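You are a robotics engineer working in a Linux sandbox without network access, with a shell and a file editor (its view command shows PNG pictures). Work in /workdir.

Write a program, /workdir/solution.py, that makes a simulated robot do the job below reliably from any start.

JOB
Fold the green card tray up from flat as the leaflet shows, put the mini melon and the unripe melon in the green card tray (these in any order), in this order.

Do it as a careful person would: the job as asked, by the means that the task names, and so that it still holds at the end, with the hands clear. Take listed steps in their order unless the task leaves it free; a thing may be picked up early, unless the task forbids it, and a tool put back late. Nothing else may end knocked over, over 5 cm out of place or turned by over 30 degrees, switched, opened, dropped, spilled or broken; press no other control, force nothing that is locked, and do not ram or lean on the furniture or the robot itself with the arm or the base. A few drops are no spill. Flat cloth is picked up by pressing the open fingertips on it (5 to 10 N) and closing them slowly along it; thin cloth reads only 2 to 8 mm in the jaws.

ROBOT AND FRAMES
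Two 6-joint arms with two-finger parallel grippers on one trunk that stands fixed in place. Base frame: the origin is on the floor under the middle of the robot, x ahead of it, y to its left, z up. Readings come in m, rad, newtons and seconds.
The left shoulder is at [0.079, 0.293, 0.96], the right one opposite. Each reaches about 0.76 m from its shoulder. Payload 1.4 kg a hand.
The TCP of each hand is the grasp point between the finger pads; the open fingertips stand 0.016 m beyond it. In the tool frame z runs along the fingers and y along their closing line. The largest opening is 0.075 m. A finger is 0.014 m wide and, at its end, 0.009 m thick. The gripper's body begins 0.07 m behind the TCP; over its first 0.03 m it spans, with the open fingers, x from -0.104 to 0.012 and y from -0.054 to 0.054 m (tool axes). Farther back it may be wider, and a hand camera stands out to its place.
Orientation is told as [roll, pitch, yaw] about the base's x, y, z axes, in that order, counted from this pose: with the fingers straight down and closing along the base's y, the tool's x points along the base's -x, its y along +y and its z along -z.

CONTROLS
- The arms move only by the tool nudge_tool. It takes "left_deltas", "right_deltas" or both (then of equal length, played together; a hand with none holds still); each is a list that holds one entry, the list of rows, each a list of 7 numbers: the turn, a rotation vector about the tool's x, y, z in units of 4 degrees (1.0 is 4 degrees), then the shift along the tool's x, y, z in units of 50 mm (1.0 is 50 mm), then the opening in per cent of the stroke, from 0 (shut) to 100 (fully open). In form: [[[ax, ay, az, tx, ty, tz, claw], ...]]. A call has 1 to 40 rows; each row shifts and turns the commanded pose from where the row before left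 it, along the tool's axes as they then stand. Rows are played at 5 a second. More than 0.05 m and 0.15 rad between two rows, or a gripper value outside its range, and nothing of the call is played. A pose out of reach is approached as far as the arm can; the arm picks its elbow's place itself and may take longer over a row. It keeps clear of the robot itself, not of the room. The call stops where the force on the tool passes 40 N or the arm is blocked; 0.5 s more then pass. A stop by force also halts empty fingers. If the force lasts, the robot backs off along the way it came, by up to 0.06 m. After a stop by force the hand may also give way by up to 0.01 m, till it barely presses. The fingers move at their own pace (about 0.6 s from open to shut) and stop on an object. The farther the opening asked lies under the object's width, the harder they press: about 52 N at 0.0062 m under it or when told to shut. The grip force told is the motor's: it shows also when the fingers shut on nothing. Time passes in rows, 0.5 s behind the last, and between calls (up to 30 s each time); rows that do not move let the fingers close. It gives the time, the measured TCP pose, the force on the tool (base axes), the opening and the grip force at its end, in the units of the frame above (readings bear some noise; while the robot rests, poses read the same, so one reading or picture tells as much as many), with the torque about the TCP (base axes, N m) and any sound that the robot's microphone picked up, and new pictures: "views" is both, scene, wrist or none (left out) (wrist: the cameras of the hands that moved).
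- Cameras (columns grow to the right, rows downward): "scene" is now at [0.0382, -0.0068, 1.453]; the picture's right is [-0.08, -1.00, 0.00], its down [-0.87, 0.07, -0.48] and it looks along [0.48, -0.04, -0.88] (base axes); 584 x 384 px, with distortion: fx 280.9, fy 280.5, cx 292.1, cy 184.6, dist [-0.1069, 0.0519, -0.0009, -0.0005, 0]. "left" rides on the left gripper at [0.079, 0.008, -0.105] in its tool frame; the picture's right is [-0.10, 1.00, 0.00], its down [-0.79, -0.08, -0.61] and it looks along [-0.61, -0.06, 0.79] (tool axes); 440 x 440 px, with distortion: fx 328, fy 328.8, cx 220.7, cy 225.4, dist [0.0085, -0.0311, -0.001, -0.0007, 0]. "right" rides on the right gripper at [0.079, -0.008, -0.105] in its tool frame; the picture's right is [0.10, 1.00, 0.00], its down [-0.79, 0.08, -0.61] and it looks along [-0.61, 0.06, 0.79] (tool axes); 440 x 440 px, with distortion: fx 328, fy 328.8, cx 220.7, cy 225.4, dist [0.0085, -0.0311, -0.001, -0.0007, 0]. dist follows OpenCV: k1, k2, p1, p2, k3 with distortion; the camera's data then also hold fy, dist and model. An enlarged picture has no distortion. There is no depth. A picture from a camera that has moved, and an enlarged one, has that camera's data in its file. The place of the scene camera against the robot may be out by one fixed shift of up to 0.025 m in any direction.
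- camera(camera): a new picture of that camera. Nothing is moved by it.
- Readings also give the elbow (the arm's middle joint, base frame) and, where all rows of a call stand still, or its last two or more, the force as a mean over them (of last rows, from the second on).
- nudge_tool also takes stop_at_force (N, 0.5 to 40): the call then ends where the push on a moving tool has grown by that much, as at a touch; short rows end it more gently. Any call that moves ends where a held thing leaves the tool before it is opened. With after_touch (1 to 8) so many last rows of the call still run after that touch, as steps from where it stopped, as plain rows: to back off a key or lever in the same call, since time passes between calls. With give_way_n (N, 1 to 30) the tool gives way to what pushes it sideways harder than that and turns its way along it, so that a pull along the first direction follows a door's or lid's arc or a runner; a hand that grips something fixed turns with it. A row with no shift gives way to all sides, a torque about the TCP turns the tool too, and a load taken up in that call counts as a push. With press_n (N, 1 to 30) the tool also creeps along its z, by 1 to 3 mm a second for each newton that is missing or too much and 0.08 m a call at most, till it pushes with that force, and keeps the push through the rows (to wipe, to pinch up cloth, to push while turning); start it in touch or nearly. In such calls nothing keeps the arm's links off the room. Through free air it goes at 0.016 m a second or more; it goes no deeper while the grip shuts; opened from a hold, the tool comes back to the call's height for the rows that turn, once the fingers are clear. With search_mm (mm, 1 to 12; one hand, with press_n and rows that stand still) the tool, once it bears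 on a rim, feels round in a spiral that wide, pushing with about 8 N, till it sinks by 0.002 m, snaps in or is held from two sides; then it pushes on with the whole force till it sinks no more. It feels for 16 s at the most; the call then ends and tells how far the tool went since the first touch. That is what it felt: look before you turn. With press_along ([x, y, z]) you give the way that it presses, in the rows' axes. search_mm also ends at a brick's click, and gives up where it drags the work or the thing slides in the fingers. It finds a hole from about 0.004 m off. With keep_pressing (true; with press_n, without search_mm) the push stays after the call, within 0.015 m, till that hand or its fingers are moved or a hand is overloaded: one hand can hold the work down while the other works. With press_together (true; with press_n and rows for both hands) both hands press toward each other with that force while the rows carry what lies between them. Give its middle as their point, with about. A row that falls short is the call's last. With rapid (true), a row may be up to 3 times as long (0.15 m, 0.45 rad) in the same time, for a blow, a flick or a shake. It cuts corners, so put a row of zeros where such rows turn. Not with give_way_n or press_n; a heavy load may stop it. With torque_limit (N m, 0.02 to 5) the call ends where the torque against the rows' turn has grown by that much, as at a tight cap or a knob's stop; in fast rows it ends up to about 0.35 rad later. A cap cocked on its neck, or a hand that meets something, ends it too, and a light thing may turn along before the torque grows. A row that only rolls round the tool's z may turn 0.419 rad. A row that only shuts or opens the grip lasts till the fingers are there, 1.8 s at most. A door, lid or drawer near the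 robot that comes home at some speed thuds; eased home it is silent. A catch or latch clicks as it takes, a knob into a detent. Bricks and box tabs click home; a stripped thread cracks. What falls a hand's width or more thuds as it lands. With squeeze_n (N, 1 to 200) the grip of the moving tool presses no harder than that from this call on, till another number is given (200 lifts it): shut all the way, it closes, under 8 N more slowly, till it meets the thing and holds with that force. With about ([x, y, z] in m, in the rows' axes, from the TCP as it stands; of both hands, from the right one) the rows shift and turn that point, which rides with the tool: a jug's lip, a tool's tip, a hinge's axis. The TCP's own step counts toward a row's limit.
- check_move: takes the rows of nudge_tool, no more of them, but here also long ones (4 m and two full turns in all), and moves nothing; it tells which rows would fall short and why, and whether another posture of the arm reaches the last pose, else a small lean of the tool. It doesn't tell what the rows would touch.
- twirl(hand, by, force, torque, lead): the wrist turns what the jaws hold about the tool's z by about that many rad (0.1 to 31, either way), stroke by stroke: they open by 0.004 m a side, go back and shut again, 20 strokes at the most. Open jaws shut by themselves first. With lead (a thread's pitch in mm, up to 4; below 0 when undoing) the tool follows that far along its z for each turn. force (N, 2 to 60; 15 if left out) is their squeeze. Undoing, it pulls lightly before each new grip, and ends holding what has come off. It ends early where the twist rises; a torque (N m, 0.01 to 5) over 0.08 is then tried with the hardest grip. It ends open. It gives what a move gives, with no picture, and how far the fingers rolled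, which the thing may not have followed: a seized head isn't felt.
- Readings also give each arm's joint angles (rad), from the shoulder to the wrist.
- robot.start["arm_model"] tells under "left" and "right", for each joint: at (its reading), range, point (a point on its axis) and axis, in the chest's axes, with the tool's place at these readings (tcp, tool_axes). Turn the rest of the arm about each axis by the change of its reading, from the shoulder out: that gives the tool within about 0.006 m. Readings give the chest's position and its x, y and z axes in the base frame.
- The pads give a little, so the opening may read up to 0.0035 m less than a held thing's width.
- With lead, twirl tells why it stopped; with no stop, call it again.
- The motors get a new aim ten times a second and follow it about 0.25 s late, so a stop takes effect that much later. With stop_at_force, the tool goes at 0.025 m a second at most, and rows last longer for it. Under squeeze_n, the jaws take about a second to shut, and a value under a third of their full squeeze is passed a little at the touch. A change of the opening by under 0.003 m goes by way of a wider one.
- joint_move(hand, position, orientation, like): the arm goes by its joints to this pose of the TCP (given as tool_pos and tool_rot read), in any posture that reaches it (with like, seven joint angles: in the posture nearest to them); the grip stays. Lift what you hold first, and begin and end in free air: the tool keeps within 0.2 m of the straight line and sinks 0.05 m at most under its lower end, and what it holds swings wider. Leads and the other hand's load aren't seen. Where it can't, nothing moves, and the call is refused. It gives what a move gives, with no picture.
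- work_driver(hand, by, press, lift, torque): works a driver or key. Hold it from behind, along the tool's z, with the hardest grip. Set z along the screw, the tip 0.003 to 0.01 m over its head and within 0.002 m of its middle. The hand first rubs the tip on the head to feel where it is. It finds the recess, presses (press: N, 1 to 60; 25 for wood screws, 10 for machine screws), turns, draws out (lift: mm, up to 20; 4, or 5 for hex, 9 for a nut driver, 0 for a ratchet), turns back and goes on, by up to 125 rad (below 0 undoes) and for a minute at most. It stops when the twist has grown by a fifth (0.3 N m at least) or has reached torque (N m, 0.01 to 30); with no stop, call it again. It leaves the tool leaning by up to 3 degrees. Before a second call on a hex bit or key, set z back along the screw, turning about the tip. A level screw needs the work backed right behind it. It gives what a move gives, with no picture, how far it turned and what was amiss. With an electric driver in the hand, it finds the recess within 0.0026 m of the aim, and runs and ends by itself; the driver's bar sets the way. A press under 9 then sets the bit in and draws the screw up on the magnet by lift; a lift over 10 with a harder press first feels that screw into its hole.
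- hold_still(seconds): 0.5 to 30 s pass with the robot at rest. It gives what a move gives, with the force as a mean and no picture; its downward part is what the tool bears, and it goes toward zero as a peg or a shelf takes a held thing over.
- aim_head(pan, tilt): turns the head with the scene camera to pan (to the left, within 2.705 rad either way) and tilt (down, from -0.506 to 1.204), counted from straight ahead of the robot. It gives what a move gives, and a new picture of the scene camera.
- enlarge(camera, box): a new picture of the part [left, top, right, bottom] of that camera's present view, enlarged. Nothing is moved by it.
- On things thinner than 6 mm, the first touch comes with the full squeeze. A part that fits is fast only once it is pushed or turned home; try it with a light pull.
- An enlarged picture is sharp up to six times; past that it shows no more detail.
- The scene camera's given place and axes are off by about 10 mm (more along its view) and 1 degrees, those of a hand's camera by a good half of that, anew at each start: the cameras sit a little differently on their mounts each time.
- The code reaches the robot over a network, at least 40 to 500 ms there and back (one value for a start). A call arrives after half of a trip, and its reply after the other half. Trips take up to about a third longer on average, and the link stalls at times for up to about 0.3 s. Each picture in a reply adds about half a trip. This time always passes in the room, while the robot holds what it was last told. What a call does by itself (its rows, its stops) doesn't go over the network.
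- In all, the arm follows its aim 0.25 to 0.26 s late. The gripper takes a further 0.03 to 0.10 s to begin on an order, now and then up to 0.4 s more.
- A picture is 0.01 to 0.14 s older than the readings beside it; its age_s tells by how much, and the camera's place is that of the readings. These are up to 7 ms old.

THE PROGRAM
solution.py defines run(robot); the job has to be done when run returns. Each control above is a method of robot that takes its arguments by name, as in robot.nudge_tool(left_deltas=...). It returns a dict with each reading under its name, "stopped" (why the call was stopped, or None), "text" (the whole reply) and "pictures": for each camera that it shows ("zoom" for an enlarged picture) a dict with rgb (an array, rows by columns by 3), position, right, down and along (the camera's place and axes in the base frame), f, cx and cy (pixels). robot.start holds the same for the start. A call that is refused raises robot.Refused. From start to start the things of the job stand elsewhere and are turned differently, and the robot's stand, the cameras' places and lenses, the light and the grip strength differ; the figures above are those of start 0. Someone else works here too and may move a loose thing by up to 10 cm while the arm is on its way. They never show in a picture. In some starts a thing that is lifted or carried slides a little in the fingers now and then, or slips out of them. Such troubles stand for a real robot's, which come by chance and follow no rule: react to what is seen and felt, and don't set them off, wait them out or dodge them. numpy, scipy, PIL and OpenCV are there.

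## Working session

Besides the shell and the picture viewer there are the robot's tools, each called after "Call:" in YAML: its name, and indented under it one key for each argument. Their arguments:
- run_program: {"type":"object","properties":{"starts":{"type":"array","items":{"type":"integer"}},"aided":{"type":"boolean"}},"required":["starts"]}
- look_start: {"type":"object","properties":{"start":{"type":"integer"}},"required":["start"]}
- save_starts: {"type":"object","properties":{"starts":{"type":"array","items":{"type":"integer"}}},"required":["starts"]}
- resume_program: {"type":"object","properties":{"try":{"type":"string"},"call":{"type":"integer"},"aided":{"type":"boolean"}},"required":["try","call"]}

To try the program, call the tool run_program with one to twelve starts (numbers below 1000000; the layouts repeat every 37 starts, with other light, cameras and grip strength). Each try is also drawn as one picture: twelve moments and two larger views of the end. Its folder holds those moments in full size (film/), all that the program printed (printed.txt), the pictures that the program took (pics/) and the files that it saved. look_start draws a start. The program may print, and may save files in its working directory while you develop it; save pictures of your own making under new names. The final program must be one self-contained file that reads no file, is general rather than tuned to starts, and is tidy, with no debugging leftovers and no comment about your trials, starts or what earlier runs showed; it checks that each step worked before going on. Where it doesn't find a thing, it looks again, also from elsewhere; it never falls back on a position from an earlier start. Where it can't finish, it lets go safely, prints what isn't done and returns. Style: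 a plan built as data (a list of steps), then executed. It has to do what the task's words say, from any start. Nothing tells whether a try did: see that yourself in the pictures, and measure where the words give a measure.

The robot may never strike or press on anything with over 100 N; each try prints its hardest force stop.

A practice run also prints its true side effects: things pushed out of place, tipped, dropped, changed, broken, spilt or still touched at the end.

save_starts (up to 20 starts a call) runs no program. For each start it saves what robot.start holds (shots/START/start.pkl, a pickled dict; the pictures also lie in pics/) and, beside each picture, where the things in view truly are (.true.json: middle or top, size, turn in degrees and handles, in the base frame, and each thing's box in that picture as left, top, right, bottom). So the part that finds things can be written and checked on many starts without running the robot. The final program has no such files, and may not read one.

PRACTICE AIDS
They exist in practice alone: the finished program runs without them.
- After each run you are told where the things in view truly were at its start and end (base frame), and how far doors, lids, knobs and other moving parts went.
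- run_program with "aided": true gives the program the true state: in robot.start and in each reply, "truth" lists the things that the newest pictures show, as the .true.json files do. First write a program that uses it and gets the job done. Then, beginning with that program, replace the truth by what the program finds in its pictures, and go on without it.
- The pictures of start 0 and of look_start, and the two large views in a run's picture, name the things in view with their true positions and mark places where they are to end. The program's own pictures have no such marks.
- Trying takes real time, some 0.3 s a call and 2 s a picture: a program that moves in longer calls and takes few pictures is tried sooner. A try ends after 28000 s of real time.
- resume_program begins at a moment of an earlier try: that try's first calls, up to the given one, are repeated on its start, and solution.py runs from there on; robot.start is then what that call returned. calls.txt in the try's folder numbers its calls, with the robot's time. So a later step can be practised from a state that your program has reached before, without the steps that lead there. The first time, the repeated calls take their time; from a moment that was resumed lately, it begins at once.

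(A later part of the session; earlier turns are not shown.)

```bash
cd /workdir && sed -n 330,605p src/f_steps.py; cat src/g_run.py
```

```text
        """Sees that one hand holds the tray down for a step, and lines the other up above its stroke."""
        rig, stroke = self.rig, step.stroke(self.tray)
        cost, hold = plan_hold(step.hold(self.tray, stroke.trays), stroke, self.obstacles())
        if not self.holder or not self.beside_holder(stroke)[0] < cost + 0.6:
            self.let_go()
            if hold is None:
                raise StepFailed("the arms cannot reach that part of the tray")
            self.make_way(hold.arm, hold.ends())
            pose = replace(self.line_up(hold, lambda tray: step.hold(tray, [])), shift=hold.shift).pose(0)
            self.descend(hold.arm, pose.shifted(UP * 0.016))
            rig.move(hold.arm, [pose.shifted(-UP * 0.002)], step=0.009)
            self.holder, self.hold_force = hold.arm, 0
        if step.hold_force != self.hold_force:
            rig.bear_down(self.holder, step.hold_force)
            self.hold_force = step.hold_force
        _, posture = self.beside_holder(step.stroke(self.tray))
        if posture is None:
            raise StepFailed("the free arm finds no posture for its stroke")
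        return self.line_up(posture, step.stroke)

    def set_before(self, posture):
        """Sets the fingertips a little before the start of a stroke. One that starts near the table is fitted
        to its felt height; gives that posture, and whether the table was felt."""
        first = posture.path[0]
        start = posture.pose(0).shifted(-first.lead * 0.014)
        if first.point[2] > TABLE + 0.005:
            self.descend(posture.arm, start)
            return posture, False
        self.descend(posture.arm, start.shifted(UP * 0.016))
        start = start.shifted(UP * (TABLE - first.point[2]))
        height = self.rig.touch_down(posture.arm, start, 0.009)
        return posture.shifted(UP * (height - start.p[2] if height else 0)), bool(height)

    def push_through(self, step, spare=0, **options):
        """Runs a step's stroke, but for so many waypoints at its end."""
        posture, _ = self.set_before(self.get_set(step))
        arm, first, start = posture.arm, posture.path[0], posture.pose(0)
        run_up = [pushing(arm, start.shifted(first.lead * 0.014 * (t - 1)), first.force * t) for t in (0.33, 0.67)]
        self.expect(step)
        self.rig.move(arm, run_up + posture.aims()[:len(posture.path) - spare], **options)
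        self.note("pushed", arm)
        return posture

    def expect(self, step):
        self.tray = self.tray.folded({crease: np.radians(angle) for crease, angle in step.result.items()})

    def withdraw(self, step, arm, way, **options):
        """Takes the hand off the card, and looks what has become of it."""
        self.rig.move(arm, way, step=0.015, **options)
        self.look_back(arm, step.creases())

    def lift_edge(self, step):
        """Where no table is felt the fingertips go lower; if its edge then was in their way, the tray is slid from it."""
        posture, on_table = self.set_before(self.get_set(step))
        posture = posture if on_table else posture.shifted(-UP * 0.006)
        rig, arm, lead, start = self.rig, posture.arm, posture.path[0].lead, posture.pose(0)
        rig.move(arm, [pushing(arm, start.shifted(-lead * before), lead * push - UP * down)
                       for before, push, down in [(0.009, 1, 2), (0.004, 3, 2), (0, 5, 3), (0, 8, 3), (0, 10, 3), (0, 10, 1)]])
        beyond = lead @ (rig.pose(arm).tip - start.tip)
        self.note(f"at edge {beyond * 1e3:.0f} dz {posture.shift[2] * 1e3:.0f} {on_table}", arm)
        if beyond < 0.02:
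            self.expect(step)
            rig.move(arm, posture.shifted(lead * max(beyond - 0.002, 0)).aims())
            self.note("lifted", arm)
        here = Pose(rig.pose(arm).p, posture.R)
        self.withdraw(step, arm, [here.shifted(UP * 0.004), here.shifted(UP * 0.012 - lead * 0.036)])
        if not on_table and not step.done(self):
            places = (self.tray.shifted(lead * by) for by in (0.035, -0.03))
            if goal := next(filter(self.may_stand, places), None):
                self.drag(goal)

    def fold_wall(self, step):
        """The wall is taken on until its ears bear on the flaps, and held there so that the crease takes a set.
        What the hand trails by past upright is made up; a wall that has stood before is pressed harder."""
        force, last = FOLD_FORCES[int(max(self.tray.degrees(*crease) for crease in step.result) > 60)], -SPARE_WAYPOINTS - 1
        posture = self.push_through(step, SPARE_WAYPOINTS + 5)
        rig, arm, out = self.rig, posture.arm, -posture.path[0].lead
        posture = posture.shifted(-out * np.clip((rig.pose(arm).tip - posture.pose(last - 5).tip) @ out - 0.002, 0, 0.012))
        rig.move(arm, posture.aims()[last - 4:last + 1])
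        while last < -1 and rig.load(arm) < force:
            last += 1
            rig.move(arm, [posture.aims()[last]])
        self.note(f"pushed {last}", arm)
        rig.wait(CREASE_SECONDS)
        self.withdraw(step, arm, [posture.pose(last).shifted(UP * up + out * off) for up, off in ((0.015, 0.012), (0.035, 0.035), (0.06, 0.05))])

    def turn_ear(self, step):
        posture = self.push_through(step)
        self.rig.wait(CREASE_SECONDS)
        inward = posture.path[-1].lead
        self.withdraw(step, posture.arm, [posture.pose(index) for index in range(len(posture.path) - 1, -1, -2) if posture.path[index].lead @ inward > 0])

    def nudge(self, step):
        posture = self.push_through(step)
        self.withdraw(step, posture.arm, [posture.pose(0).shifted(-posture.path[0].lead * 0.012)])

    def raise_flap(self, step):
        posture = self.push_through(step)
        self.rig.wait(CREASE_SECONDS)
        out = -posture.path[0].lead
        self.withdraw(step, posture.arm, [posture.pose(-1).shifted(UP * up + out * off) for up, off in ((0.01, 0.04), (0.035, 0.06))])

    def roll_flap(self, step):
        """Rolls the inner wall down. Then the holding hand lets go, so that the tray can settle between the jaws."""
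        rig, out = self.rig, self.tray.way(step.end, 0)
        afresh = self.tray.degrees("inner", step.end) < ROLLED_BEFORE
        posture = self.push_through(step, squeeze_n=FULL_SQUEEZE if afresh else LIGHT_SQUEEZE)
        arm, last, holder, self.holder = posture.arm, posture.pose(-1), self.holder, None
        rig.play(holder, [rig.told[holder].shifted(UP * 0.02)], step=0.007)
        self.seat_tabs(step.end, arm, last.shifted(out * (last.opening - 0.008) / 2).opened(0.0))
        home, here = self.clicks[step.end] > 0, rig.pose(arm).p
        clear = Pose(here, last.R, 0.035) if home else Pose(here + out * 0.008, last.R, FULL_OPENING)
        rig.move(arm, [clear] * 4, squeeze_n=FULL_SQUEEZE)
        rig.move(arm, [clear.shifted(UP * 0.07)], step=0.015)
        self.look_back(arm, () if home else step.creases())
        if self.tray.closed(step.end):
            self.press_rim(step.end, arm, Pose(np.array([*here[:2], last.p[2] + TABLE + OUTER + CARD - last.tip[2] + posture.shift[2]]), last.R))

    def seat_tabs(self, end, arm, shut):
        """A hard pinch lifts the tabs over the floor and brings them above their slots; a light one, slid down, draws
        them in. The slots are narrow, so this is tried with several squeezes, till the tabs click."""
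        rig, before, inward = self.rig, self.rig.clicks - self.clicks[end], self.tray.way(-end, 0)
        for attempt, (pinch, *slides) in enumerate(TAB_SQUEEZES):
            if attempt:
                rig.play(arm, [Pose(rig.pose(arm).p, shut.R, 0.018)] * 3 + [shut.opened(0.018)])
            raised_a_little = shut.shifted(UP * 0.003)
            rig.play(arm, [raised_a_little.shifted(inward * 0.004 * (not attempt))] * 2 + [raised_a_little] * 3, squeeze_n=pinch)
            self.note("pinched", arm)
            for squeeze, depth in zip(slides, (0.008, 0.012)):
                rig.play(arm, [rig.told[arm]] * 3 + [shut.shifted(-UP * depth)] * 3, step=0.003, squeeze_n=squeeze)
                self.note("pressed", arm)
                self.clicks[end] = rig.clicks - before
                if self.clicks[end] >= 2:
                    return

    def press_rim(self, end, arm, rim):
        """Presses on the top of an end wall, to drive its tabs all the way down."""
        rig, before, above = self.rig, self.rig.clicks, rim.shifted(UP * 0.024)
        rig.move(arm, [rig.told[arm].opened(0.0)] * 3)
        self.descend(arm, above)
        rig.play(arm, [rim, *[pushing(arm, rim, -UP * RIM_FORCE)] * 4], step=0.006)
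        self.note("pressed rim", arm)
        rig.move(arm, [above], step=0.012)
        self.rise(arm, 0.05)
        self.clicks[end] += rig.clicks - before

    # ---- the melons

    def holds(self, arm):
        """Whether a hand has a melon in its jaws."""
        if self.held and self.rig.pose(self.held.arm).opening < 0.035:
            self.held = None
        return bool(self.held) and self.held.arm == arm

    def carries(self, name):
        return any(map(self.holds, ARMS)) and self.held.name == name

    def in_tray(self, name):
        return name in self.melons and (np.abs(self.tray.local(self.melons[name].centre)) < [HALF_LENGTH - 0.02, HALF_WIDTH - 0.012, 0.055]).all()

    def from_melon_arm(self, point):
        """How far a point is from the shoulder that is nearest to the melons."""
        spot = self.rest.at(0, 0) if self.rest else point
        return length((point - min(ARM_BASE.values(), key=lambda base: length(base - spot)))[:2])

    def bring_tray(self, _):
        """Slides the folded tray to where the arm that takes the melons reaches all of its floor."""
        places = sorted(self.places_around(), key=lambda place: max(self.from_melon_arm(place.at(0, 0)), LAY_REACH - 0.025) + 0.3 * place.distance_to(self.tray))
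        self.drag(next(filter(self.may_stand, places), self.tray))

    def way_to_roll(self, name):
        """The way in which a melon that is too far for a sure grip comes nearer by rolling, but not off its rest."""
        if not (melon := self.melons.get(name)) or self.in_tray(name) or melon.beyond_reach() < 0:
            return None
        way = min((heading(melon.yaw + side * np.pi / 2) for side in SIDES), key=lambda way: melon.shifted(way * 0.06).beyond_reach())
        at_edge = self.rest and self.rest.bears(melon) and (self.rest.at(0, 0) - melon.centre) @ way < -0.004
        return None if at_edge else way

    def look_closely(self, name, arm, within, retreat):
        """Looks at a melon with the hand's camera, and gives how far that shifts it; if it is not about where it was, the hand goes back."""
        planned = self.melons[name]
        seen = min((melon for melon, _ in find_melons(self.eyes.hand(arm)).values()), key=lambda melon: length(melon.centre - planned.centre), default=None)
        if not seen or length(seen.centre - planned.centre) > within:
            self.rig.move(arm, [retreat], step=0.015)
            raise Moved(f"the {name} is not where it was")
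        self.melons[name] = seen
        return seen.centre - planned.centre

    def plan_at(self, name, makers, arms, like=None):
        """The best of some strokes at a melon, where the hand's readings would have it; best with the tool's axes like these."""
        def choice(arm, maker):
            stroke = maker(melon.shifted(-self.eyes.hand_error(arm)), arm)
            return arm, stroke if like is None else replace(stroke, toll=lambda R: stroke.toll(R) + 5 * (3 - (R * like).sum((1, 2))))

        melon = self.melons[name]
        ground = Ground(melon.centre[2] - self.eyes.hand_error(arms[0])[2] - 0.031)
        return plan_alone([choice(arm, maker) for arm in arms for maker in makers], [ground, self.tray, *self.obstacles(melon, self.rest)])[1]

    def roll_melon(self, step):
        """Rolls a far melon a little nearer; the next rail of the rest stops it."""
        rig, name = self.rig, step.melon
        self.let_go()
        self.find_melon(name)
        if (way := self.way_to_roll(name)) is None:
            return
        makers = [partial(melon_roll, way=way, over=over) for over in (0.02, 0.014, 0.008, 0.002)]
        if not (posture := self.plan_at(name, makers, ARMS)):
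            raise StepFailed(f"no hand can reach over the {name}")
        arm, lookout = posture.arm, posture.pose(0).shifted(UP * 0.015 - posture.R[:, 2] * 0.06).opened(FULL_OPENING)
        self.travel(arm, lookout)
        self.look_closely(name, arm, 0.05, lookout)
        posture = self.plan_at(name, makers, [arm], posture.R) or posture
        rig.move(arm, [lookout.opened(0.0)] * 3 + [posture.pose(0)], step=0.015)
        rig.move(arm, posture.aims(), step=0.005)
        self.note("rolled", arm)
        rig.move(arm, [posture.pose(-1).shifted(UP * 0.03)], step=0.012)
        self.find_melon(name)

    def pick_melon(self, step):
        """Closes in on a melon in stages, looking at it anew at each."""
        rig, name = self.rig, step.melon
        self.let_go()
        self.find_melon(name)
        if self.in_tray(name):
            return
        makers = [partial(melon_grasp, short=short, back=back) for short, back in GRASP_DEPTHS]
        if not (posture := self.plan_at(name, makers, ARMS)):
            raise StepFailed(f"no hand can reach the {name}")
        arm = posture.arm
        self.travel(arm, posture.pose(0))
        for stage in (1, 2, 3):
            self.look_closely(name, arm, 0.06 / stage, posture.pose(0))
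            posture = self.plan_at(name, makers, [arm], posture.R) or posture
            lag, free = rig.told[arm].p - rig.pose(arm).p, rig.load(arm)
            rig.move(arm, [posture.pose(index).shifted(lag) for index in (stage - 1, stage)], step=0.01)
            self.note(f"stage {stage} lag {(lag * 1e3).round()} now {((posture.pose(stage).p - rig.pose(arm).p) @ posture.R * 1e3).round()}", arm)
        if length(posture.pose(3).p - rig.pose(arm).p) > 0.011:
            rig.move(arm, [posture.pose(1)], step=0.01)
            raise StepFailed(f"the fingers did not get round the {name}")
        if rig.load(arm) > free + 4:
            lag = lag + UP * 0.008
            rig.move(arm, [posture.pose(3).shifted(lag)])
        grip = posture.pose(-1).shifted(lag)
        rig.move(arm, [grip], step=0.002)
        rig.move(arm, [grip.opened(0.0)] * 5, squeeze_n=MELON_SQUEEZE)
        melon = self.melons.pop(name)
        axis, offset = heading(melon.yaw) @ posture.R, (melon.centre - self.eyes.hand_error(arm) - posture.pose(-1).p) @ posture.R
        self.held = Held(name, arm, rig.pose(arm).opening, offset * [1, 0, 1], np.arctan(axis[2] / axis[0]))
        self.note("gripped", arm)
        self.rise(arm, 0.05)
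        self.note("risen", arm)

    def lay_melon(self, step):
        """Sets the held melon down on the tray's floor, and looks whether it lies there."""
        rig, held, arm = self.rig, self.held, self.held.arm
        others = [melon for name, melon in self.melons.items() if self.in_tray(name)]
        makers = [partial(melon_lay, held=held, spin=spin, others=others) for spin in np.arange(18) * np.pi / 9]
        (_, posture), maker = min(((plan_alone([(arm, maker(self.tray))], self.obstacles()), maker) for maker in makers),
                                  key=lambda option: option[0][0])
        if posture is None:
            raise StepFailed("the hand cannot get into the tray")
        self.make_way(arm, posture.ends())
        posture = self.line_up(posture, maker)
        pose = posture.pose(-1)
        self.descend(arm, pose.shifted(UP * 0.03).opened(0.0))
        height = rig.touch_down(arm, pose.opened(0.0), 0.023)
        posture = posture.shifted(UP * ((height or rig.pose(arm).p[2]) - pose.p[2]))
        self.note(f"laid {posture.shift[2] * 1e3:.0f}", arm)
        pose = posture.pose(-1)
        rig.move(arm, [pose.opened(0.0)] + [pose.opened(held.width + more) for more in (0.004, 0.008, 0.014)], squeeze_n=FULL_SQUEEZE)
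        self.held = None
        rig.move(arm, [posture.pose(0)], step=0.012)
        self.look_back(arm)
        self.find_melon(held.name)


# ------------------------------------------------------------------ the plan

@dataclass(eq=False)
class Step:
    """One step: its action, the test that it is done, and for a fold its stroke, its hold and the angles it should leave.

    A step that is not needed only tidies up for the next, and is passed over when its tries are spent.
    """
    name: str
    action: Callable
    done: Callable
    stroke: Callable = None
    hold: Callable = None
    result: dict = field(default_factory=dict)
    also_moves: tuple = ()
    hold_force: float = 18
    end: int = 0
    melon: str = ""
    tries: int = 4
    needed: bool = True

    def creases(self):
        return (*self.result, *self.also_moves)


WALL_NAMES, END_NAMES = {-1: "near", 1: "far"}, {-1: "left", 1: "right"}


def wall_steps(side, inland):
    wall, name = ("wall", side), f"the {WALL_NAMES[side]} long wall"

    def hold(tray, trays):
        return wall_hold(tray, side, trays)

    fold = Step(f"fold {name}", Job.fold_wall, lambda job: job.tray.degrees(*wall) > 72, lambda tray: wall_fold(tray, side), hold,
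                {wall: 86, ("ear", -1, side): -12, ("ear", 1, side): -12}, hold_force=24)
    return (Step(f"lift {name}", Job.lift_edge, lambda job: job.tray.degrees(*wall) > 8, lambda tray: edge_lift(tray, wall, inland), hold, {wall: 18}, hold_force=24, tries=6),
            [fold, replace(fold, name=f"crease {name} again", done=lambda job: job.tray.degrees(*wall) > 81, tries=2, needed=False)])


def end_steps(end, inland):
    """The steps that turn an end's ears in, and those that close the end over them."""
    outer, inner, name = ("outer", end), ("inner", end), f"the {END_NAMES[end]} end"
    walls, ears = [("wall", side) for side in SIDES], [("ear", end, side) for side in SIDES]

    def hold(tray, trays):
        return end_hold(tray, end, trays)

    def rolled(job):
        return job.tray.closed(end)

    def lifted(job):
        start, rising, *_ = job.tray.panels()[inner]
        return rolled(job) or (start + INNER * rising)[2] > TABLE + 0.01

    def ear_steps(side):
        ear, wall, ear_name = ("ear", end, side), ("wall", side), f"the {WALL_NAMES[side]} ear of {name}"
        turn_in = Step(f"turn in {ear_name}", Job.turn_ear, lambda job: rolled(job) or job.tray.degrees(*ear) > 70,
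                       lambda tray: ear_turn(tray, end, side), hold, {ear: 87}, (wall,))
        return (turn_in,
                replace(turn_in, name=f"square {ear_name}", done=lambda job: rolled(job) or job.tray.degrees(*ear) > 81, tries=2, needed=False),
                Step(f"straighten the {WALL_NAMES[side]} long wall", Job.nudge, lambda job: rolled(job) or job.tray.degrees(*wall) > 84,
                     lambda tray: wall_nudge(tray, side), hold, {wall: 86}, tries=2, needed=False))

    turn_in, square, straighten = zip(*map(ear_steps, SIDES))
    roll = Step(f"roll the inner wall of {name} over", Job.roll_flap, rolled, lambda tray: flap_roll(tray, end), hold,
                {outer: 90, inner: 180}, hold_force=15, end=end)
    return [turn_in[0], square[0], turn_in[1], square[1]], [
        *turn_in, *square, *straighten,
        Step(f"lift the flap of {name}", Job.lift_edge, lifted, lambda tray: edge_lift(tray, outer, inland), hold, {outer: 6, inner: 6}, hold_force=22, tries=6),
        Step(f"raise the outer wall of {name}", Job.raise_flap, lambda job: job.tray.degrees(*outer) > 24, lambda tray: flap_raise(tray, end),
             hold, {outer: 50, inner: 10}, (*walls, *ears)),
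        roll, replace(roll, name=f"seat the tabs of {name}", done=lambda job: job.clicks[end] >= 2, tries=2, needed=False)]


def melon_steps(name):
    return [Step(f"roll the {name} nearer", Job.roll_melon, lambda job: job.way_to_roll(name) is None, melon=name, needed=False),
            Step(f"pick up the {name}", Job.pick_melon, lambda job: job.in_tray(name) or job.carries(name), melon=name, tries=6),
            Step(f"lay the {name} in the tray", Job.lay_melon, lambda job: job.in_tray(name), melon=name, tries=6)]


def make_plan(job):
    """The stages in the leaflet's order. Within a stage, the first step that is not done is the next."""
    (lift_near, fold_near), (lift_far, fold_far) = (wall_steps(side, job.inland) for side in SIDES)
    (left_ears, close_left), (right_ears, close_right) = (end_steps(end, job.inland) for end in SIDES)
    nearest_first = sorted(MELONS, key=lambda name: job.from_melon_arm(job.melons[name].centre) if name in job.melons else np.inf)
    hemmed_in = job.effort([lift_near], job.better_place([lift_near, fold_near[0]]) or job.tray) > 5.5 ** 2
    return [("raise the long walls", [lift_far, *fold_far, lift_near, *fold_near] if hemmed_in else [lift_far, lift_near, *fold_near, *fold_far]),
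            ("turn the ears in", [replace(step, tries=2, needed=False) for step in left_ears] + right_ears),
            ("close the right end", close_right),
            ("close the left end", close_left),
            ("bring the tray within reach", [Step("slide the tray nearer", Job.bring_tray, lambda job: job.from_melon_arm(job.tray.at(0, 0)) < LAY_REACH, tries=2, needed=False)]),
            ("put the melons in the tray", [step for name in nearest_first for step in melon_steps(name)])]


def do_stage(job, steps, later):
    """Works through a stage, and backs off, looks and tries again where a step goes wrong. At its end the tray is looked over."""
    tries = Counter()

    def next_step():
        return next((step for step in steps if not step.done(job) and (step.needed or tries[step] < step.tries)), None)

    while step := next_step():
        if tries[step] >= step.tries:
            raise StepFailed(f"could not {step.name}")
        tries[step] += 1
        try:
            if step.stroke:
                ahead = [fold for fold in steps + later * bool(job.handles()) if fold.stroke and fold.needed and not fold.done(job)]
                job.make_room(list(dict.fromkeys([step, *ahead])))
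            job.begin(step)
            step.action(job, step)
            if step.stroke and not next_step():
                job.inspect()
        except Moved as trouble:
            job.note(f"MOVED {trouble}", "left")
            tries[step] -= 0.75
        except StepFailed as trouble:
            print(f"Trouble in trying to {step.name}: {trouble}")
            job.back_off()
            with suppress(StepFailed):
                job.look(ARMS, list(dict.fromkeys([*step.creases(), *job.tray.loose_creases()])))


def run(robot):
    job, plan = JOB(robot), [("the whole job", [])]
    try:
        job.survey()
        plan = make_plan(job)
        while plan:
            do_stage(job, plan[0][1], [step for _, steps in plan[1:] for step in steps])
            plan.pop(0)
    except StepFailed as trouble:
        print(f"Stopped: {trouble}. Not done: {'; '.join(title for title, _ in plan)}.")
    job.back_off()
```

```bash
cd /workdir && cat src/e_see.py; cat dev.py
```

```text
# ------------------------------------------------------------------ seeing

GREEN, WARM = 0.11, 0.2  # log colour ratios, against grey, from which a pixel is card or else table and cut edge
AREA_OF_A_POINT = 8e-5  # so much green area counts like one point of border
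MELONS = ("mini melon", "unripe melon")
MELON_HEIGHT = TABLE + 0.031
CUT_EDGES = {"wall": (1,), "ear": (0, 1, 2, 3), "outer": (0, 2), "strip": (0, 2), "inner": (0, 1, 2)}
CREASE_RANGES = {"wall": (0, 97, 4), "ear": (-36, 105, 4), "outer": (0, 71, 5), "inner": (-5, 126, 5)}  # at rest, but for a closed end


def colour_ratios(rgb):
    """Per pixel, in logarithms: green over red, red over blue, and brightness."""
    red, green, blue = np.moveaxis(np.log(cv2.GaussianBlur(rgb.astype(np.float32), (0, 0), 0.8) + 6), -1, 0)
    return np.dstack([green - red, red - blue, green])


def colour_cast(picture):
    """The ratios of grey in a camera: the robot, which is in every picture, is the least warm of what is not green."""
    ratios = colour_ratios(picture["rgb"]).reshape(-1, 3)
    ratios = ratios[ratios[:, 0] < 0]
    return np.median(ratios[ratios[:, 1] < np.percentile(ratios[:, 1], 25)], 0) * np.float32([1, 1, 0])


def sample(image, pixels):
    """Values at a table of pixels; zero, which is grey, outside the picture."""
    return cv2.remap(image, np.clip(pixels, -9, 9999).astype(np.float32), None, cv2.INTER_LINEAR)


@dataclass
class View:
    """A picture without distortion and its camera, which may be off, by as much as the doubt, in a shift and a turn about the pivot.

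    The error is what has been put right so far. The tints are greenness and warmth, with pale floor and paper counted as table.
    """
    ratios: np.ndarray
    f: float
    centre: np.ndarray
    position: np.ndarray
    R: np.ndarray
    pivot: np.ndarray
    doubt: np.ndarray
    error: np.ndarray = field(default_factory=lambda: np.zeros(6))
    joints: np.ndarray = None
    tints: np.ndarray = None
    robot: np.ndarray = None

    @classmethod
    def of(cls, picture, cast, doubt):
        rgb, f, centre = picture["rgb"], picture["f"], np.array([picture["cx"], picture["cy"]])
        lens = np.array([[f, 0, centre[0]], [0, picture.get("fy", f), centre[1]], [0, 0, 1]])
        plain = np.array([[f, 0, centre[0]], [0, f, centre[1]], [0, 0, 1]])
        ratios = cv2.undistort(colour_ratios(rgb) - cast, lens, np.array(picture.get("dist", np.zeros(5)), float), None, plain)
        position, R = np.array(picture["position"]), np.column_stack([picture[way] for way in ("right", "down", "along")])
        return cls(ratios, f, centre, position, Rotation.from_matrix(R).as_matrix(), position, doubt)

    def moved(self, error):
        spin, pivot = turn(error[3:]), self.pivot + error[:3]
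        return replace(self, position=pivot + spin @ (self.position - self.pivot), R=spin @ self.R, pivot=pivot, error=self.error + error)

    def with_robot(self, balls):
        """The view with the mask of the robot, which these balls fill, and its tints."""
        mask, ahead = np.zeros(self.ratios.shape[:2], np.uint8), (balls[:, :3] - self.position) @ self.R[:, 2] > balls[:, 3] + 0.02
        for pixel, scale, radius in zip(*self.project(balls[ahead, :3]), balls[ahead, 3]):
            cv2.circle(mask, pixel.astype(int).tolist(), int(radius * scale) + 2, 1, -1)
        greenness, warmth, brightness = np.moveaxis(self.ratios, -1, 0)
        card = np.append(brightness[(greenness > 2 * GREEN) & (warmth < WARM)], np.median(brightness))
        pale = (greenness < GREEN) & (brightness > np.percentile(card, 75) + 0.25) & (mask == 0)
        return replace(self, robot=mask > 0, tints=np.dstack([greenness, np.where(pale, np.maximum(warmth, 2 * WARM), warmth)]))

    def project(self, points):
        """Pixels of points, and the pixels that a metre spans there."""
        local = (points - self.position) @ self.R
        scale = self.f / np.maximum(local[..., 2], 1e-3)
        return self.centre + local[..., :2] * each(scale), scale

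    def rays(self, pixels):
        return np.concatenate([(pixels - self.centre) / self.f, np.ones_like(pixels[..., :1])], -1) @ self.R.T

    def outline(self, tray, names):
        """The part of the picture that these panels fill."""
        mask, panels = np.zeros(self.ratios.shape[:2], np.uint8), tray.panels()
        for hinge, rising, along, outline in map(panels.get, names):
            cv2.fillConvexPoly(mask, np.int32(self.project(hinge + outline @ [rising, along])[0].clip(-4000, 4000)), 1)
        return mask

    def card_map(self):
        """1 where the picture shows green card, -1 where it shows what lies behind it, 0 where something hides both."""
        greenness, warmth = np.moveaxis(self.tints, -1, 0)
        return np.float32((greenness > 2 * GREEN) & (warmth < WARM)) - ((greenness < 0) & (warmth > WARM))


class Card:
    """The panels as prisms, each in its own axes, and points along the rims of their faces."""
    names = list(Tray(0, 0, 0).panels())

    def __init__(self):
        planes, cut, rims = [], [], []
        for index, (name, (*_, outline)) in enumerate(Tray(0, 0, 0).panels().items()):
            sides = list(zip(outline, np.roll(outline, -1, 0)))
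            normals = [unit(np.array([b[1] - a[1], a[0] - b[0], 0])) for a, b in sides]
            planes.append([[*n, n[:2] @ a] for n, (a, _) in zip(normals, sides)] + [[0, 0, s, CARD / 2] for s in (1, -1, 1)][:7 - len(sides)])
            cut.append([k in CUT_EDGES.get(name[0], ()) for k in range(7)])
            for (a, b), s in product(sides, SIDES):
                count = int(np.ceil(length(b - a) / 0.006))
                rims += [[index, *a + (b - a) * (k + 0.5) / count, s * CARD / 2, *unit(b - a), 0] for k in range(count)]
        self.planes, self.cut, rims = np.array(planes), np.array(cut), np.array(rims)
        self.panel, self.point, self.tangent = rims[:, 0].astype(int), rims[:, 1:4], rims[:, 4:]

    @staticmethod
    def frames(tray):
        hinge, rising, along = (np.array(column) for column in list(zip(*tray.panels().values()))[:3])
        return hinge, np.stack([rising, along, np.cross(rising, along)], -1)

    def place(self, frames, chosen):
        hinge, R = (values[self.panel[chosen]] for values in frames)
        return hinge + (R @ each(self.point[chosen]))[..., 0], (R @ each(self.tangent[chosen]))[..., 0]

    def cast(self, frames, origin, rays):
        """For each ray the panel that it meets first (else -1), and whether it meets green there."""
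        hinge, R = frames
        normals = self.planes[..., :3] @ np.swapaxes(R, 1, 2)
        slope = (rays @ normals.reshape(-1, 3).T).reshape(len(rays), -1, 7) + 1e-12
        reach = (self.planes[..., 3] + dot(normals, (hinge - origin)[:, None])) / slope
        entering = np.where(slope < 0, reach, 0)
        enter, leave = entering.max(-1), np.where(slope > 0, reach, np.inf).min(-1)
        first, ray = np.where(enter < leave, enter, np.inf).argmin(1), np.arange(len(rays))
        met = (enter < leave)[ray, first]
        return np.where(met, first, -1), met & ~self.cut[first, entering[ray, first].argmax(-1)]

    def borders(self, tray, view, panels=None):
        """The rim points at which the view should show green give way to table or cut edge: (index, pixel, normal, scale)."""
        frames = self.frames(tray)
        chosen = np.flatnonzero(np.isin(self.panel, [self.names.index(name) for name in panels or self.names]))
        points, tangents = self.place(frames, chosen)
        pixels, scale = view.project(points)
        along = view.project(points + tangents * 0.001)[0] - pixels
        normals = unit(along[:, ::-1] * [1, -1] + 1e-9)
        shown = (pixels > 3).all(1) & (pixels < np.array(view.ratios.shape[1::-1]) - 3).all(1) & (length(along) > 0.0003 * scale)
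        chosen, pixels, normals, scale = (values[shown] for values in (chosen, pixels, normals, scale))
        if not len(chosen):
            return chosen, pixels, normals, scale
        probe, own = normals * each(np.maximum(0.0014 * scale, 2.0)), self.panel[chosen]
        (behind, green_behind), (ahead, green_ahead) = (self.cast(frames, view.position, view.rays(pixels + s * probe)) for s in SIDES)
        facing = dot(frames[1][own, :, 2], view.position - frames[0][own]) * self.point[chosen, 2] > 0
        border = (green_behind != green_ahead) & ((behind == own) | (ahead == own)) & (facing | (np.where(green_behind, behind, ahead) != own))
        return tuple(values[border] for values in (chosen, pixels, normals * each(np.where(green_behind, 1, -1)), scale))


MODEL = Card()


def border_offsets(view, pixels, normals, scale, reach):
    """How far out from each point the picture's nearest such border lies (else infinite), and whether the spot is hidden."""
    if not len(pixels):
        return np.zeros(0), np.zeros(0, bool)
    count = int(reach * np.median(scale)) + 5
    offsets = np.arange(-count, count + 1)
    greenness, warmth = np.moveaxis(sample(view.tints, pixels[:, None] + each(offsets) * normals[:, None]), -1, 0)
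    card, brown = (greenness > 1.5 * GREEN) & (warmth < 1.5 * WARM), (greenness < GREEN) & (warmth > WARM)
    before, after = greenness[:, 3:-4] - GREEN, greenness[:, 4:-3] - GREEN
    found = (before > 0) & (after <= 0) & (card[:, :-7] | card[:, 2:-5]) & (brown[:, 7:] | brown[:, 5:-2])
    where = np.where(found, offsets[3:-4] + before / np.maximum(before - after, 1e-6), np.inf) / each(scale)
    hidden = ~(card | brown)[:, [count - 4, count + 4]].all(1)
    return where[np.arange(len(where)), np.abs(where).argmin(1)], hidden


def agreement(tray, views, panels=None, tolerance=0.002):
    """The length of border, in points, that the views bear out, and that they should."""
    borne, due = 0.0, 0.0
    for view in views:
        offsets, hidden = border_offsets(view, *MODEL.borders(tray, view, panels)[1:], 3 * tolerance)
        fits = np.exp(-0.5 * (offsets / tolerance) ** 2)
        borne, due = borne + fits.sum(), due + np.maximum(fits, ~hidden).sum()
    return borne, due


def refine(tray, doubt, views, errors, reaches):
    """Fits the tray's place and creases and the cameras' errors to the borders; doubt tells how far each may be off."""
    prior = np.concatenate([tray.numbers(), np.zeros(6 * len(views))])
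    doubt = np.concatenate([doubt, *(view.doubt for view in views)])
    x, size = np.concatenate([tray.numbers(), *errors]), len(tray.numbers())

    def state(x):
        return Tray.of(x[:size]), [view.moved(error) for view, error in zip(views, x[size:].reshape(-1, 6))]

    def misfits(x, matches):
        tray, views = state(x)
        frames = MODEL.frames(tray)
        return np.concatenate([dot(view.project(MODEL.place(frames, chosen)[0])[0] - target, normals)
                               for view, (chosen, target, normals) in zip(views, matches)])

    for reach in reaches:
        now, matches = state(x), []
        for view in now[1]:
            chosen, pixels, normals, scale = MODEL.borders(now[0], view)
            offsets, _ = border_offsets(view, pixels, normals, scale, reach)
            chosen, pixels, normals, scale, offsets = (v[np.isfinite(offsets)] for v in (chosen, pixels, normals, scale, offsets))
            matches.append((chosen, pixels + normals * each(offsets * scale), normals / each(scale)))
        misfit = misfits(x, matches)
        slopes = np.column_stack([(misfits(x + 1e-5 * way, matches) - misfit) / 1e-5 for way in np.eye(len(x))])
        step = np.zeros(len(x))
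        for _ in range(4):
            weight = 1 / (1 + ((misfit + slopes @ step) / (reach / 4)) ** 2) ** 2 / max(reach / 2, 0.0015) ** 2
            knowledge = slopes.T @ (slopes * each(weight)) + np.diag(doubt ** -2.0)
            step = np.linalg.solve(knowledge, (prior - x) / doubt ** 2 - slopes.T @ (weight * misfit))
        x = x + step
    return Tray.of(x[:size]), x[size:].reshape(-1, 6)


FINGER_POINT = np.array([0.006, 0.001, 0.015])  # the point of a finger as its camera sees it, from the middle of its pad's plane


def mount_error(views, pose):
    """How far a hand's camera sits from its given place, in tool axes, told by its open fingertips: these are
    dark and grey in all of its views. The pose is that of the last view."""
    greenness, warmth, brightness = np.moveaxis(np.max([view.ratios for view in views], 0), -1, 0)
    tips = pose.p + np.array([(FINGER_POINT + [0, pose.opening / 2, 0]) * [1, s, 1] for s in SIDES]) @ pose.R.T
    view, seen = views[-1], []
    for column, row in view.project(tips)[0].round().astype(int):
        window = np.s_[row - 45:row + 80, column - 45:column + 45]
        dark = (greenness[window] < 2 * GREEN) & (warmth[window] < 1.5 * WARM) & (brightness[window] < np.percentile(brightness[window][-15:], 25) + 0.5)
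        _, labels = cv2.connectedComponents(cv2.morphologyEx(np.uint8(dark), cv2.MORPH_OPEN, np.ones((3, 3))))
        finger = labels == np.bincount(labels[-1], labels[-1] > 0).argmax()
        top = finger.any(1).argmax()
        if not (0 < top < 90 and 7 < finger[top + 12].sum() < 24):
            return np.zeros(3)
        seen.append([column - 45 + np.nonzero(finger[top:top + 3])[1].mean(), row - 45 + top - 0.5])
    rays = unit(view.rays(np.array(seen)))
    across = np.eye(3) - rays[:, :, None] * rays[:, None, :]
    position = np.linalg.solve(across.sum(0), (across @ each(tips)).sum(0))[:, 0]
    return (position - view.position) @ pose.R


def best_placing(points, weights, maps, guess, spread):
    """Where on the table (x, y, yaw) a set of weighted points gathers most from the (view, map) pairs, and how much."""
    best, step = np.array(guess, float), np.array([0.02, 0.02, 0.12])
    for counts in (np.ceil(spread / step), (3, 3, 3), (3, 3, 3)):
        xs, ys, yaws = (middle + size * np.arange(-count, count + 1) for middle, size, count in zip(best, step, counts))
        shifts = np.array([(x, y, TABLE) for x, y in product(xs, ys)])
        scores = np.array([sum(sample(image, view.project(shifts[:, None] + points @ turn(UP * yaw).T)[0]) @ weights
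                               for view, image in maps) for yaw in yaws])
        yaw, shift = np.unravel_index(scores.argmax(), scores.shape)
        best, step = np.array([*shifts[shift, :2], yaws[yaw]]), step / 3
    return best, scores.max()


def locate_tray(tray, views, spread):
    """The tray's rough place, from its green against the table all round it."""
    frames = Card.frames(Tray(0, 0, 0, tray.angles))
    grid = np.array([(u, v, TABLE) for u in np.arange(-0.3, 0.31, 0.02) for v in np.arange(-0.18, 0.19, 0.02)])
    covered = MODEL.cast(frames, UP * 100, grid - UP * 100)[0] >= 0
    far = length(grid[:, None] - grid[covered]).min(1)
    points, weights = grid[far < 0.045] - UP * TABLE, np.where(covered, 1.0, -0.6)[far < 0.045]
    place, _ = best_placing(points, weights, [(view, view.card_map()) for view in views], (tray.x, tray.y, tray.yaw), spread)
    return Tray(*place, tray.angles)
< truncated lines 256-371 >
...ts = [fit_melon(view, rim, glow) for rim in rims if len(rim) > 16]
        if sights := [(melon, share) for melon, share in sights if share > 0.45 and (np.abs(melon.centre - [0.55, 0, MELON_HEIGHT]) < [0.5, 0.7, 0.045]).all()]:
            found[name] = max(sights, key=lambda sight: sight[1] * view.project(sight[0].centre)[1])
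    return found


def fit_melon(view, rim, glow):
    """The lying melon whose outline runs through the rim's pixels; by its colour it looks about glow pixels larger than it is."""
    middle, radius = cv2.minEnclosingCircle(np.float32(rim))
    distance = 0.034 * view.f / radius
    rays = unit(view.rays(rim[::len(rim) // 100 + 1].astype(float)))
    height_doubt = 0.002 + np.hypot(view.doubt[2], view.doubt[3] * distance)

    def misfits(x):
        balls = Melon(x[:3], x[3]).balls(9)
        return (length(np.cross(balls[:, :3] - view.position, rays[:, None])) - balls[:, 3]).min(1) * view.f / distance - x[4]

    def costs(x):
        noise = 0.5 + 0.001 * view.f / distance
        robust = np.arctan(misfits(x) / noise) * np.sqrt(40 / len(rays))
        return [*robust, (x[2] - MELON_HEIGHT) / height_doubt, (x[4] - glow) / np.hypot(0.6, 0.025 * radius)]

    centre = view.position + unit(view.rays(np.array(middle))) * distance
    best = min((least_squares(costs, [*centre, yaw, glow], x_scale=[0.01, 0.01, 0.01, 0.5, 1], max_nfev=30) for yaw in (0, 1, 2)),
               key=lambda fit: fit.cost)
    scale = view.project(best.x[:3])[1]
    return Melon(best.x[:3], best.x[3]), (np.abs(misfits(best.x)) < 1 + 0.002 * scale).mean() * min(len(rim) / (6 * MELON_WIDE * scale), 1)


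class Play:
    """How far a hand truly is from its readings (shift and turn), learnt as if its joints and its base were each a little off."""
    scatter = np.repeat([0.003, 0.014], 3)

    def __init__(self, arm):
        self.arm, self.knowledge, self.evidence = arm, np.diag(np.repeat([0.01, 0.04, 0.007], 3) ** -2.0), np.zeros(9)

    def slopes(self, q):
        pose, points, directions = chain(self.arm, q)
        return np.hstack([np.hstack([np.cross(directions, pose.p - points), directions]).T, np.eye(6, 3)])

    def error(self, q):
        return self.slopes(q) @ np.linalg.solve(self.knowledge, self.evidence)

    def doubt(self, q):
        return np.hypot(self.scatter, np.sqrt(np.diag(self.slopes(q) @ np.linalg.solve(self.knowledge, self.slopes(q).T))))

    def learn(self, q, error):
        weighted = self.slopes(q).T / self.scatter ** 2
        self.knowledge, self.evidence = self.knowledge + weighted @ self.slopes(q), self.evidence + weighted @ error


class Eyes:
    """The cameras, and what has been learnt of their errors."""

    def __init__(self, rig):
        self.rig, pictures = rig, rig.robot.start["pictures"]
        self.casts = {camera: colour_cast(picture) for camera, picture in pictures.items()}
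        self.mounts, self.plays = dict.fromkeys(ARMS, np.zeros(3)), {arm: Play(arm) for arm in ARMS}
        self.scene_error, self.scene_doubt = np.zeros(6), np.full(6, 0.02)
        self.whole_scene = View.of(pictures["scene"], self.casts["scene"], self.scene_doubt)

    def scene(self, around=None):
        """The scene camera's view, enlarged round some points if they are given."""
        if around is None:
            picture = self.rig.call("camera", camera="scene")["pictures"]["scene"]
        else:
            pixels, scale = self.whole_scene.moved(self.scene_error).project(around)
            margin, size = 0.04 * scale.max(), np.array(self.whole_scene.ratios.shape[1::-1])
            box = [*np.clip(pixels.min(0) - margin, 0, size - 60), *np.clip(pixels.max(0) + margin, 60, size)]
            picture = self.rig.call("enlarge", camera="scene", box=[int(side) for side in box])["pictures"]["zoom"]
        return View.of(picture, self.casts["scene"], self.scene_doubt).moved(self.scene_error).with_robot(self.rig.all_balls())

    def hand(self, arm):
        """A hand's view, whose errors count about the TCP."""
        picture, play = self.rig.call("camera", camera=arm)["pictures"][arm], self.plays[arm]
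        pose, q = self.rig.pose(arm), self.rig.joints(arm)
        view = View.of(picture, self.casts[arm], play.doubt(q))
        view = replace(view, position=view.position + pose.R @ self.mounts[arm], pivot=pose.p, joints=q)
        return view.with_robot(self.rig.all_balls()).moved(play.error(q))

    def hand_error(self, arm):
        """How far a hand truly is from where it reads."""
        return self.plays[arm].error(self.rig.joints(arm))[:3]

    def learn_mount(self, arm, views, poses):
        """Learns how a hand's camera sits from its first views, taken with open jaws at these poses; gives them, set right."""
        self.mounts[arm] = mount_error(views, poses[-1])
        return [replace(view, position=view.position + pose.R @ self.mounts[arm]) for view, pose in zip(views, poses)]

    def learn_play(self, arms, seen):
        for arm, view, borne, due in zip(arms, seen.views[1:], seen.borne[1:], seen.due[1:]):
            if borne > 0.75 * max(due, 70):
                self.plays[arm].learn(view.joints, view.error)

    def calibrate(self, arms, hands):
        """Finds the flat tray, if it can, and learns from these hands' views of it how far the scene camera is off."""
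        tray = locate_tray(PLACE_FOR_ENDS, [self.scene(), *hands], (0.3, 0.4, np.pi / 2))
        views = [self.scene(tray.corners()), *hands]
        seen = fit_tray(tray, (), views, [first_error(tray, view, (0.06, 0.06, 0.12)) for view in views])
        if seen.share < 0.5:
            return None
        self.scene_error, self.scene_doubt = seen.views[0].error, np.repeat([0.001, 0.002], 3)
        self.learn_play(arms, seen)
        return seen

    def sight(self, tray, arms, creases, search):
        """Looks at the tray with the scene camera and these hands; if it isn't there, or if told so, all round that place.
        A second look doubts every crease that may have changed."""
        hands, sightings = [self.hand(arm) for arm in arms], []
        for wide in (search, True):
            guess = locate_tray(tray, [self.scene(), *hands], (0.14, 0.14, 0.7)) if wide else tray
            errors = [first_error(guess, view, (0.02, 0.02, 0.1)) if sightings else np.zeros(6) for view in hands]
            doubted = list(dict.fromkeys([*creases, *(tray.loose_creases() if sightings else ())]))
            sightings.append(fit_tray(guess, doubted, [self.scene(guess.corners()), *hands], [np.zeros(6), *errors]))
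            if sightings[-1].sure:
                break
        seen = max(sightings, key=lambda seen: seen.merit)
        self.learn_play(arms, seen)
        return seen
import pickle, time
np.set_printoptions(precision=3, suppress=True, linewidth=170)
_print = print
def print(*a):
    if __name__ == 'mock': return _print(*a)
    with open('trace.txt', 'a') as f: _print(*a, file=f)
def truth_of(reply): return {t['name'].replace('green card tray ', ''): t for t in reply.get('truth', [])}
def tray_from_truth(T, old=None):
    if 'green card tray' in T:
        t = T['green card tray']; y = np.radians(t['yaw'])
        if old is not None: y = old.yaw + (y - old.yaw + np.pi/2) % np.pi - np.pi/2
        else: y = y if np.sin(y) < 0 else y - np.pi
        tray = Tray(t['centre'][0], t['centre'][1], y)
    else: tray = Tray(old.x, old.y, old.yaw)
    if old is not None: tray.angles = dict(old.angles)
    tops = {}
    for n, t in T.items():
        if 'pivot' not in t: continue
        u, v, _ = tray.local(np.array(t['pivot'])); e, s, a = int(np.sign(u)), int(np.sign(v)), np.radians(t['now'])
        if 'ear' in n: tray.angles['ear', e, s] = a
        elif 'outer' in n: tray.angles['outer', e] = a
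        elif 'top' in n or 'inner' in n: tops.setdefault(e, []).append(a)
        else: tray.angles['wall', s] = a
        if 'top' in n: TOPS[e] = f'(t{t["now"]:.0f})'
    for e, a in tops.items(): tray.angles['inner', e] = 2*np.mean(a)
    return tray
def leaflet_from_truth(t):
    y = np.radians(t['yaw']); back = heading(y + np.pi/2); c = np.array([*t['centre'][:2], TABLE])
    if back @ c < 0: back = -back
    return Leaflet(c - back*0.0965, back)
def fmt(tray):
    A = {k: int(round(np.degrees(a))) for k, a in tray.angles.items()}
    return (f"({tray.x:.3f},{tray.y:.3f},{np.degrees(tray.yaw):.0f}) W{A['wall',-1]},{A['wall',1]} " +
            ' '.join(f"[{e:+d} E{A['ear',e,-1]},{A['ear',e,1]} O{A['outer',e]} I{A['inner',e]}{TOPS.get(e,'')}]" for e in SIDES if any(abs(a) > 1 for k, a in A.items() if k[0] != 'wall' and k[1] == e)))
TOPS = {}
CALLS = [0]; PICS = [0]; TRUE = {'tray': None, 'things': {}}; OVERRIDE = False
def keep(*item):
    if __name__ != 'mock':
        with open(f'log{CALLS[0]//250:02}.pkl', 'ab') as f: pickle.dump(item, f)
_call = Rig.call
def call(self, control, **k):
    CALLS[0] += 1
    t0 = self.reply['clock']; r = _call(self, control, **k)
    rows = max([len(v[0]) for n, v in k.items() if n.endswith('_deltas')], default=0)
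    if rows and not r['stopped'] and r['clock'] - t0 < rows*.2 + .45: print(f"   SHORT call {CALLS[0]} {r['clock']-t0:.1f}s for {rows} rows")
    picture = None
    if control in ('camera', 'enlarge'):
        PICS[0] += 1; picture = dict(next(iter(r['pictures'].values())) if control == 'x' else r['pictures']['zoom' if control == 'enlarge' else k['camera']])
        picture['rgb'] = cv2.imencode('.png', picture['rgb'])[1].tobytes()
        if T := truth_of(r):
            TRUE['things'].update(T)
            if TRUE['tray'] or 'green card tray' in T: TRUE['tray'] = tray_from_truth(T, TRUE['tray'])
    keep('call', CALLS[0], control, k, {n: v for n, v in r.items() if n not in ('pictures', 'arm_model', 'text') and (picture or n != 'truth')}, picture)
    if r['heard']: print('   HEARD', r['heard'])
    if r['stopped']: print(f'   STOP #{CALLS[0]}', r['stopped'][:90])
    return r
Rig.call = call
def off(a, b):
    d = np.degrees(a.numbers() - b.numbers()); names = ['W-', 'W+', 'E--', 'E-+', 'E+-', 'E++', 'O-', 'O+', 'I-', 'I+']
    return f"{a.distance_to(b)*1e3:.0f}mm " + ' '.join(f'{n}{x:+.0f}' for n, x in zip(names, d[3:]) if abs(x) > (8 if n[0] == 'I' else 3.5))
class DevEyes(Eyes):
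    def scene(self, around=None):
        self.taken.append(Eyes.scene(self, around)); return self.taken[-1]
    def hand(self, arm):
        self.taken.append(Eyes.hand(self, arm)); return self.taken[-1]
    def calibrate(self, arms, hands):
        seen = Eyes.calibrate(self, arms, hands); true = TRUE['tray']
        if seen: print('survey', fmt(seen.tray), f'share {seen.share:.2f}', true and off(seen.tray, true), 'scene', (seen.views[0].error*1e3).round(), 'mounts', {a[0]: (m*1e3).round().tolist() for a, m in self.mounts.items()})
        keep('calibrate', CALLS[0], self.scene_error)
        return seen
    def sight(self, tray, arms, creases, search):
        self.taken = []; first = CALLS[0] + 1; before = [self.hand_error(a) for a in arms]
        seen = Eyes.sight(self, tray, arms, creases, search); true = TRUE['tray']
        keep('sight', first, CALLS[0], tray.numbers(), arms, creases, search, self.scene_error, self.mounts, seen.tray.numbers(), [v.error for v in seen.views], seen.share, true and true.numbers())
        self.remark = f"s{seen.share:.2f}{'W' * (len(self.taken) > len(arms) + 1)} d{((seen.views[1].error[:3] - before[0])*1e3).round()}"
        if true: self.remark += ' off ' + off(seen.tray, true)
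        return seen
class DevJob(Job):
    def __init__(self, robot):
        Job.__init__(self, robot); self.eyes = DevEyes(self.rig); self.eyes.taken = []
        keep('start', {**{k: v for k, v in robot.start.items() if k != 'pictures'}}, self.eyes.casts)
        if T := truth_of(robot.start): TRUE['things'].update(T); TRUE['tray'] = tray_from_truth(T) if 'green card tray' in T else None
    def survey(self):
        Job.survey(self); T = TRUE['things']
        print('leaflet', self.leaflet.foot[:2], round(np.degrees(np.arctan2(*self.leaflet.back[1::-1]))), 'leaflet' in T and (leaflet_from_truth(T['leaflet']).foot - self.leaflet.foot)[:2])
    def note_melons(self, views):
        seen = Job.note_melons(self, views); T = TRUE['things']; keep('melons', CALLS[0], len(views), {n: (self.melons[n].centre, self.melons[n].yaw) for n in seen})
        print('   melons', *(f"{n[0]} {self.melons[n].centre}" + (f" off {((self.melons[n].centre - T[n]['centre'])*1e3).round()} {(np.degrees(self.melons[n].yaw) - T[n]['yaw'] + 90) % 180 - 90:.0f}" if n in T else '') for n in sorted(seen)))
        return seen
    def begin(self, step): print(f"== #{CALLS[0]} {self.rig.reply['clock']:.0f}s {step.name}")
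    def look(self, arms, creases=(), search=False):
        try: return Job.look(self, arms, creases, search)
        finally: print(f"   {'SEE' if creases or search else 'aim'} {arms[0][0]}", fmt(self.tray) if creases or search else '', getattr(self.eyes, 'remark', ''))
    def drag(self, goal):
        print(f'== #{CALLS[0]} drag to', fmt(goal)[:19]); Job.drag(self, goal)
    def look_closely(self, name, *a):
        d = Job.look_closely(self, name, *a); T = TRUE['things']; m = self.melons[name]
        print('   close', (d*1e3).round(), name in T and f"off {((m.centre - T[name]['centre'])*1e3).round()} {(np.degrees(m.yaw) - T[name]['yaw'] + 90) % 180 - 90:.0f}")
        return d
    def note(self, tag, arm):
        rig, tray = self.rig, self.tray
        f = np.array(rig.reply[arm + '_wrist_force']); p = rig.pose(arm)
        s = f"   {tag} {arm[0]} {(tray.local(p.tip)*1e3).round()} F{np.array([f@tray.way(1,0), f@tray.way(0,1), f[2]]).round()} w{p.opening*1e3:.1f}"
        if TRUE['tray'] and __name__ != 'mock' and tag.split()[0] in ('pushed', 'pinched', 'lifted', 'pressed'): rig.call('camera', camera=arm); s += ' ' + (fmt(TRUE['tray']) if tag[:3] not in ('pin', 'pre') else ' '.join(f"O{TRUE['tray'].degrees('outer', e):.1f} I{TRUE['tray'].degrees('inner', e):.1f}{TOPS.get(e)}" for e in [int(np.sign(tray.local(p.tip)[0]))]))
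        print(s)
    def get_set(self, step):
        p = Job.get_set(self, step); T = self.tray; R = p.R
        print(f"   hold {(T.local(self.rig.pose(self.holder).tip)[:2]*1e3).round()} posture {p.arm[0]} at {(T.local(p.path[0].point + p.shift)*1e3).round()} z({R[:,2]@T.way(1,0):.2f},{R[:,2]@T.way(0,1):.2f}) x{np.degrees(np.arctan2(R[:,0]@T.way(0,1),R[:,0]@T.way(1,0))):.0f}")
        return p
    def plan_at(self, name, makers, arms, like=None):
        p = Job.plan_at(self, name, makers, arms, like); m = self.melons[name]
        if p:
            d = (m.centre - self.eyes.hand_error(p.arm) - p.path[0].point)[:2]
            print(f"   {makers[0].func.__name__[6:]} {p.arm[0]} {getattr(p.path[-1], 'offset', [0]*3)[2]*1e3:.0f}/{length(d)*1e3:.0f} tilt {np.degrees(np.arccos(-p.R[2,2])):.0f} slope {np.degrees(np.arcsin(abs(p.R[2,1]))):.0f} cam {p.R[2,0]:.1f} skew {np.degrees(np.arcsin(abs(p.R[:,1]@heading(m.yaw)))):.0f}")
        return p
JOB = DevJob
```

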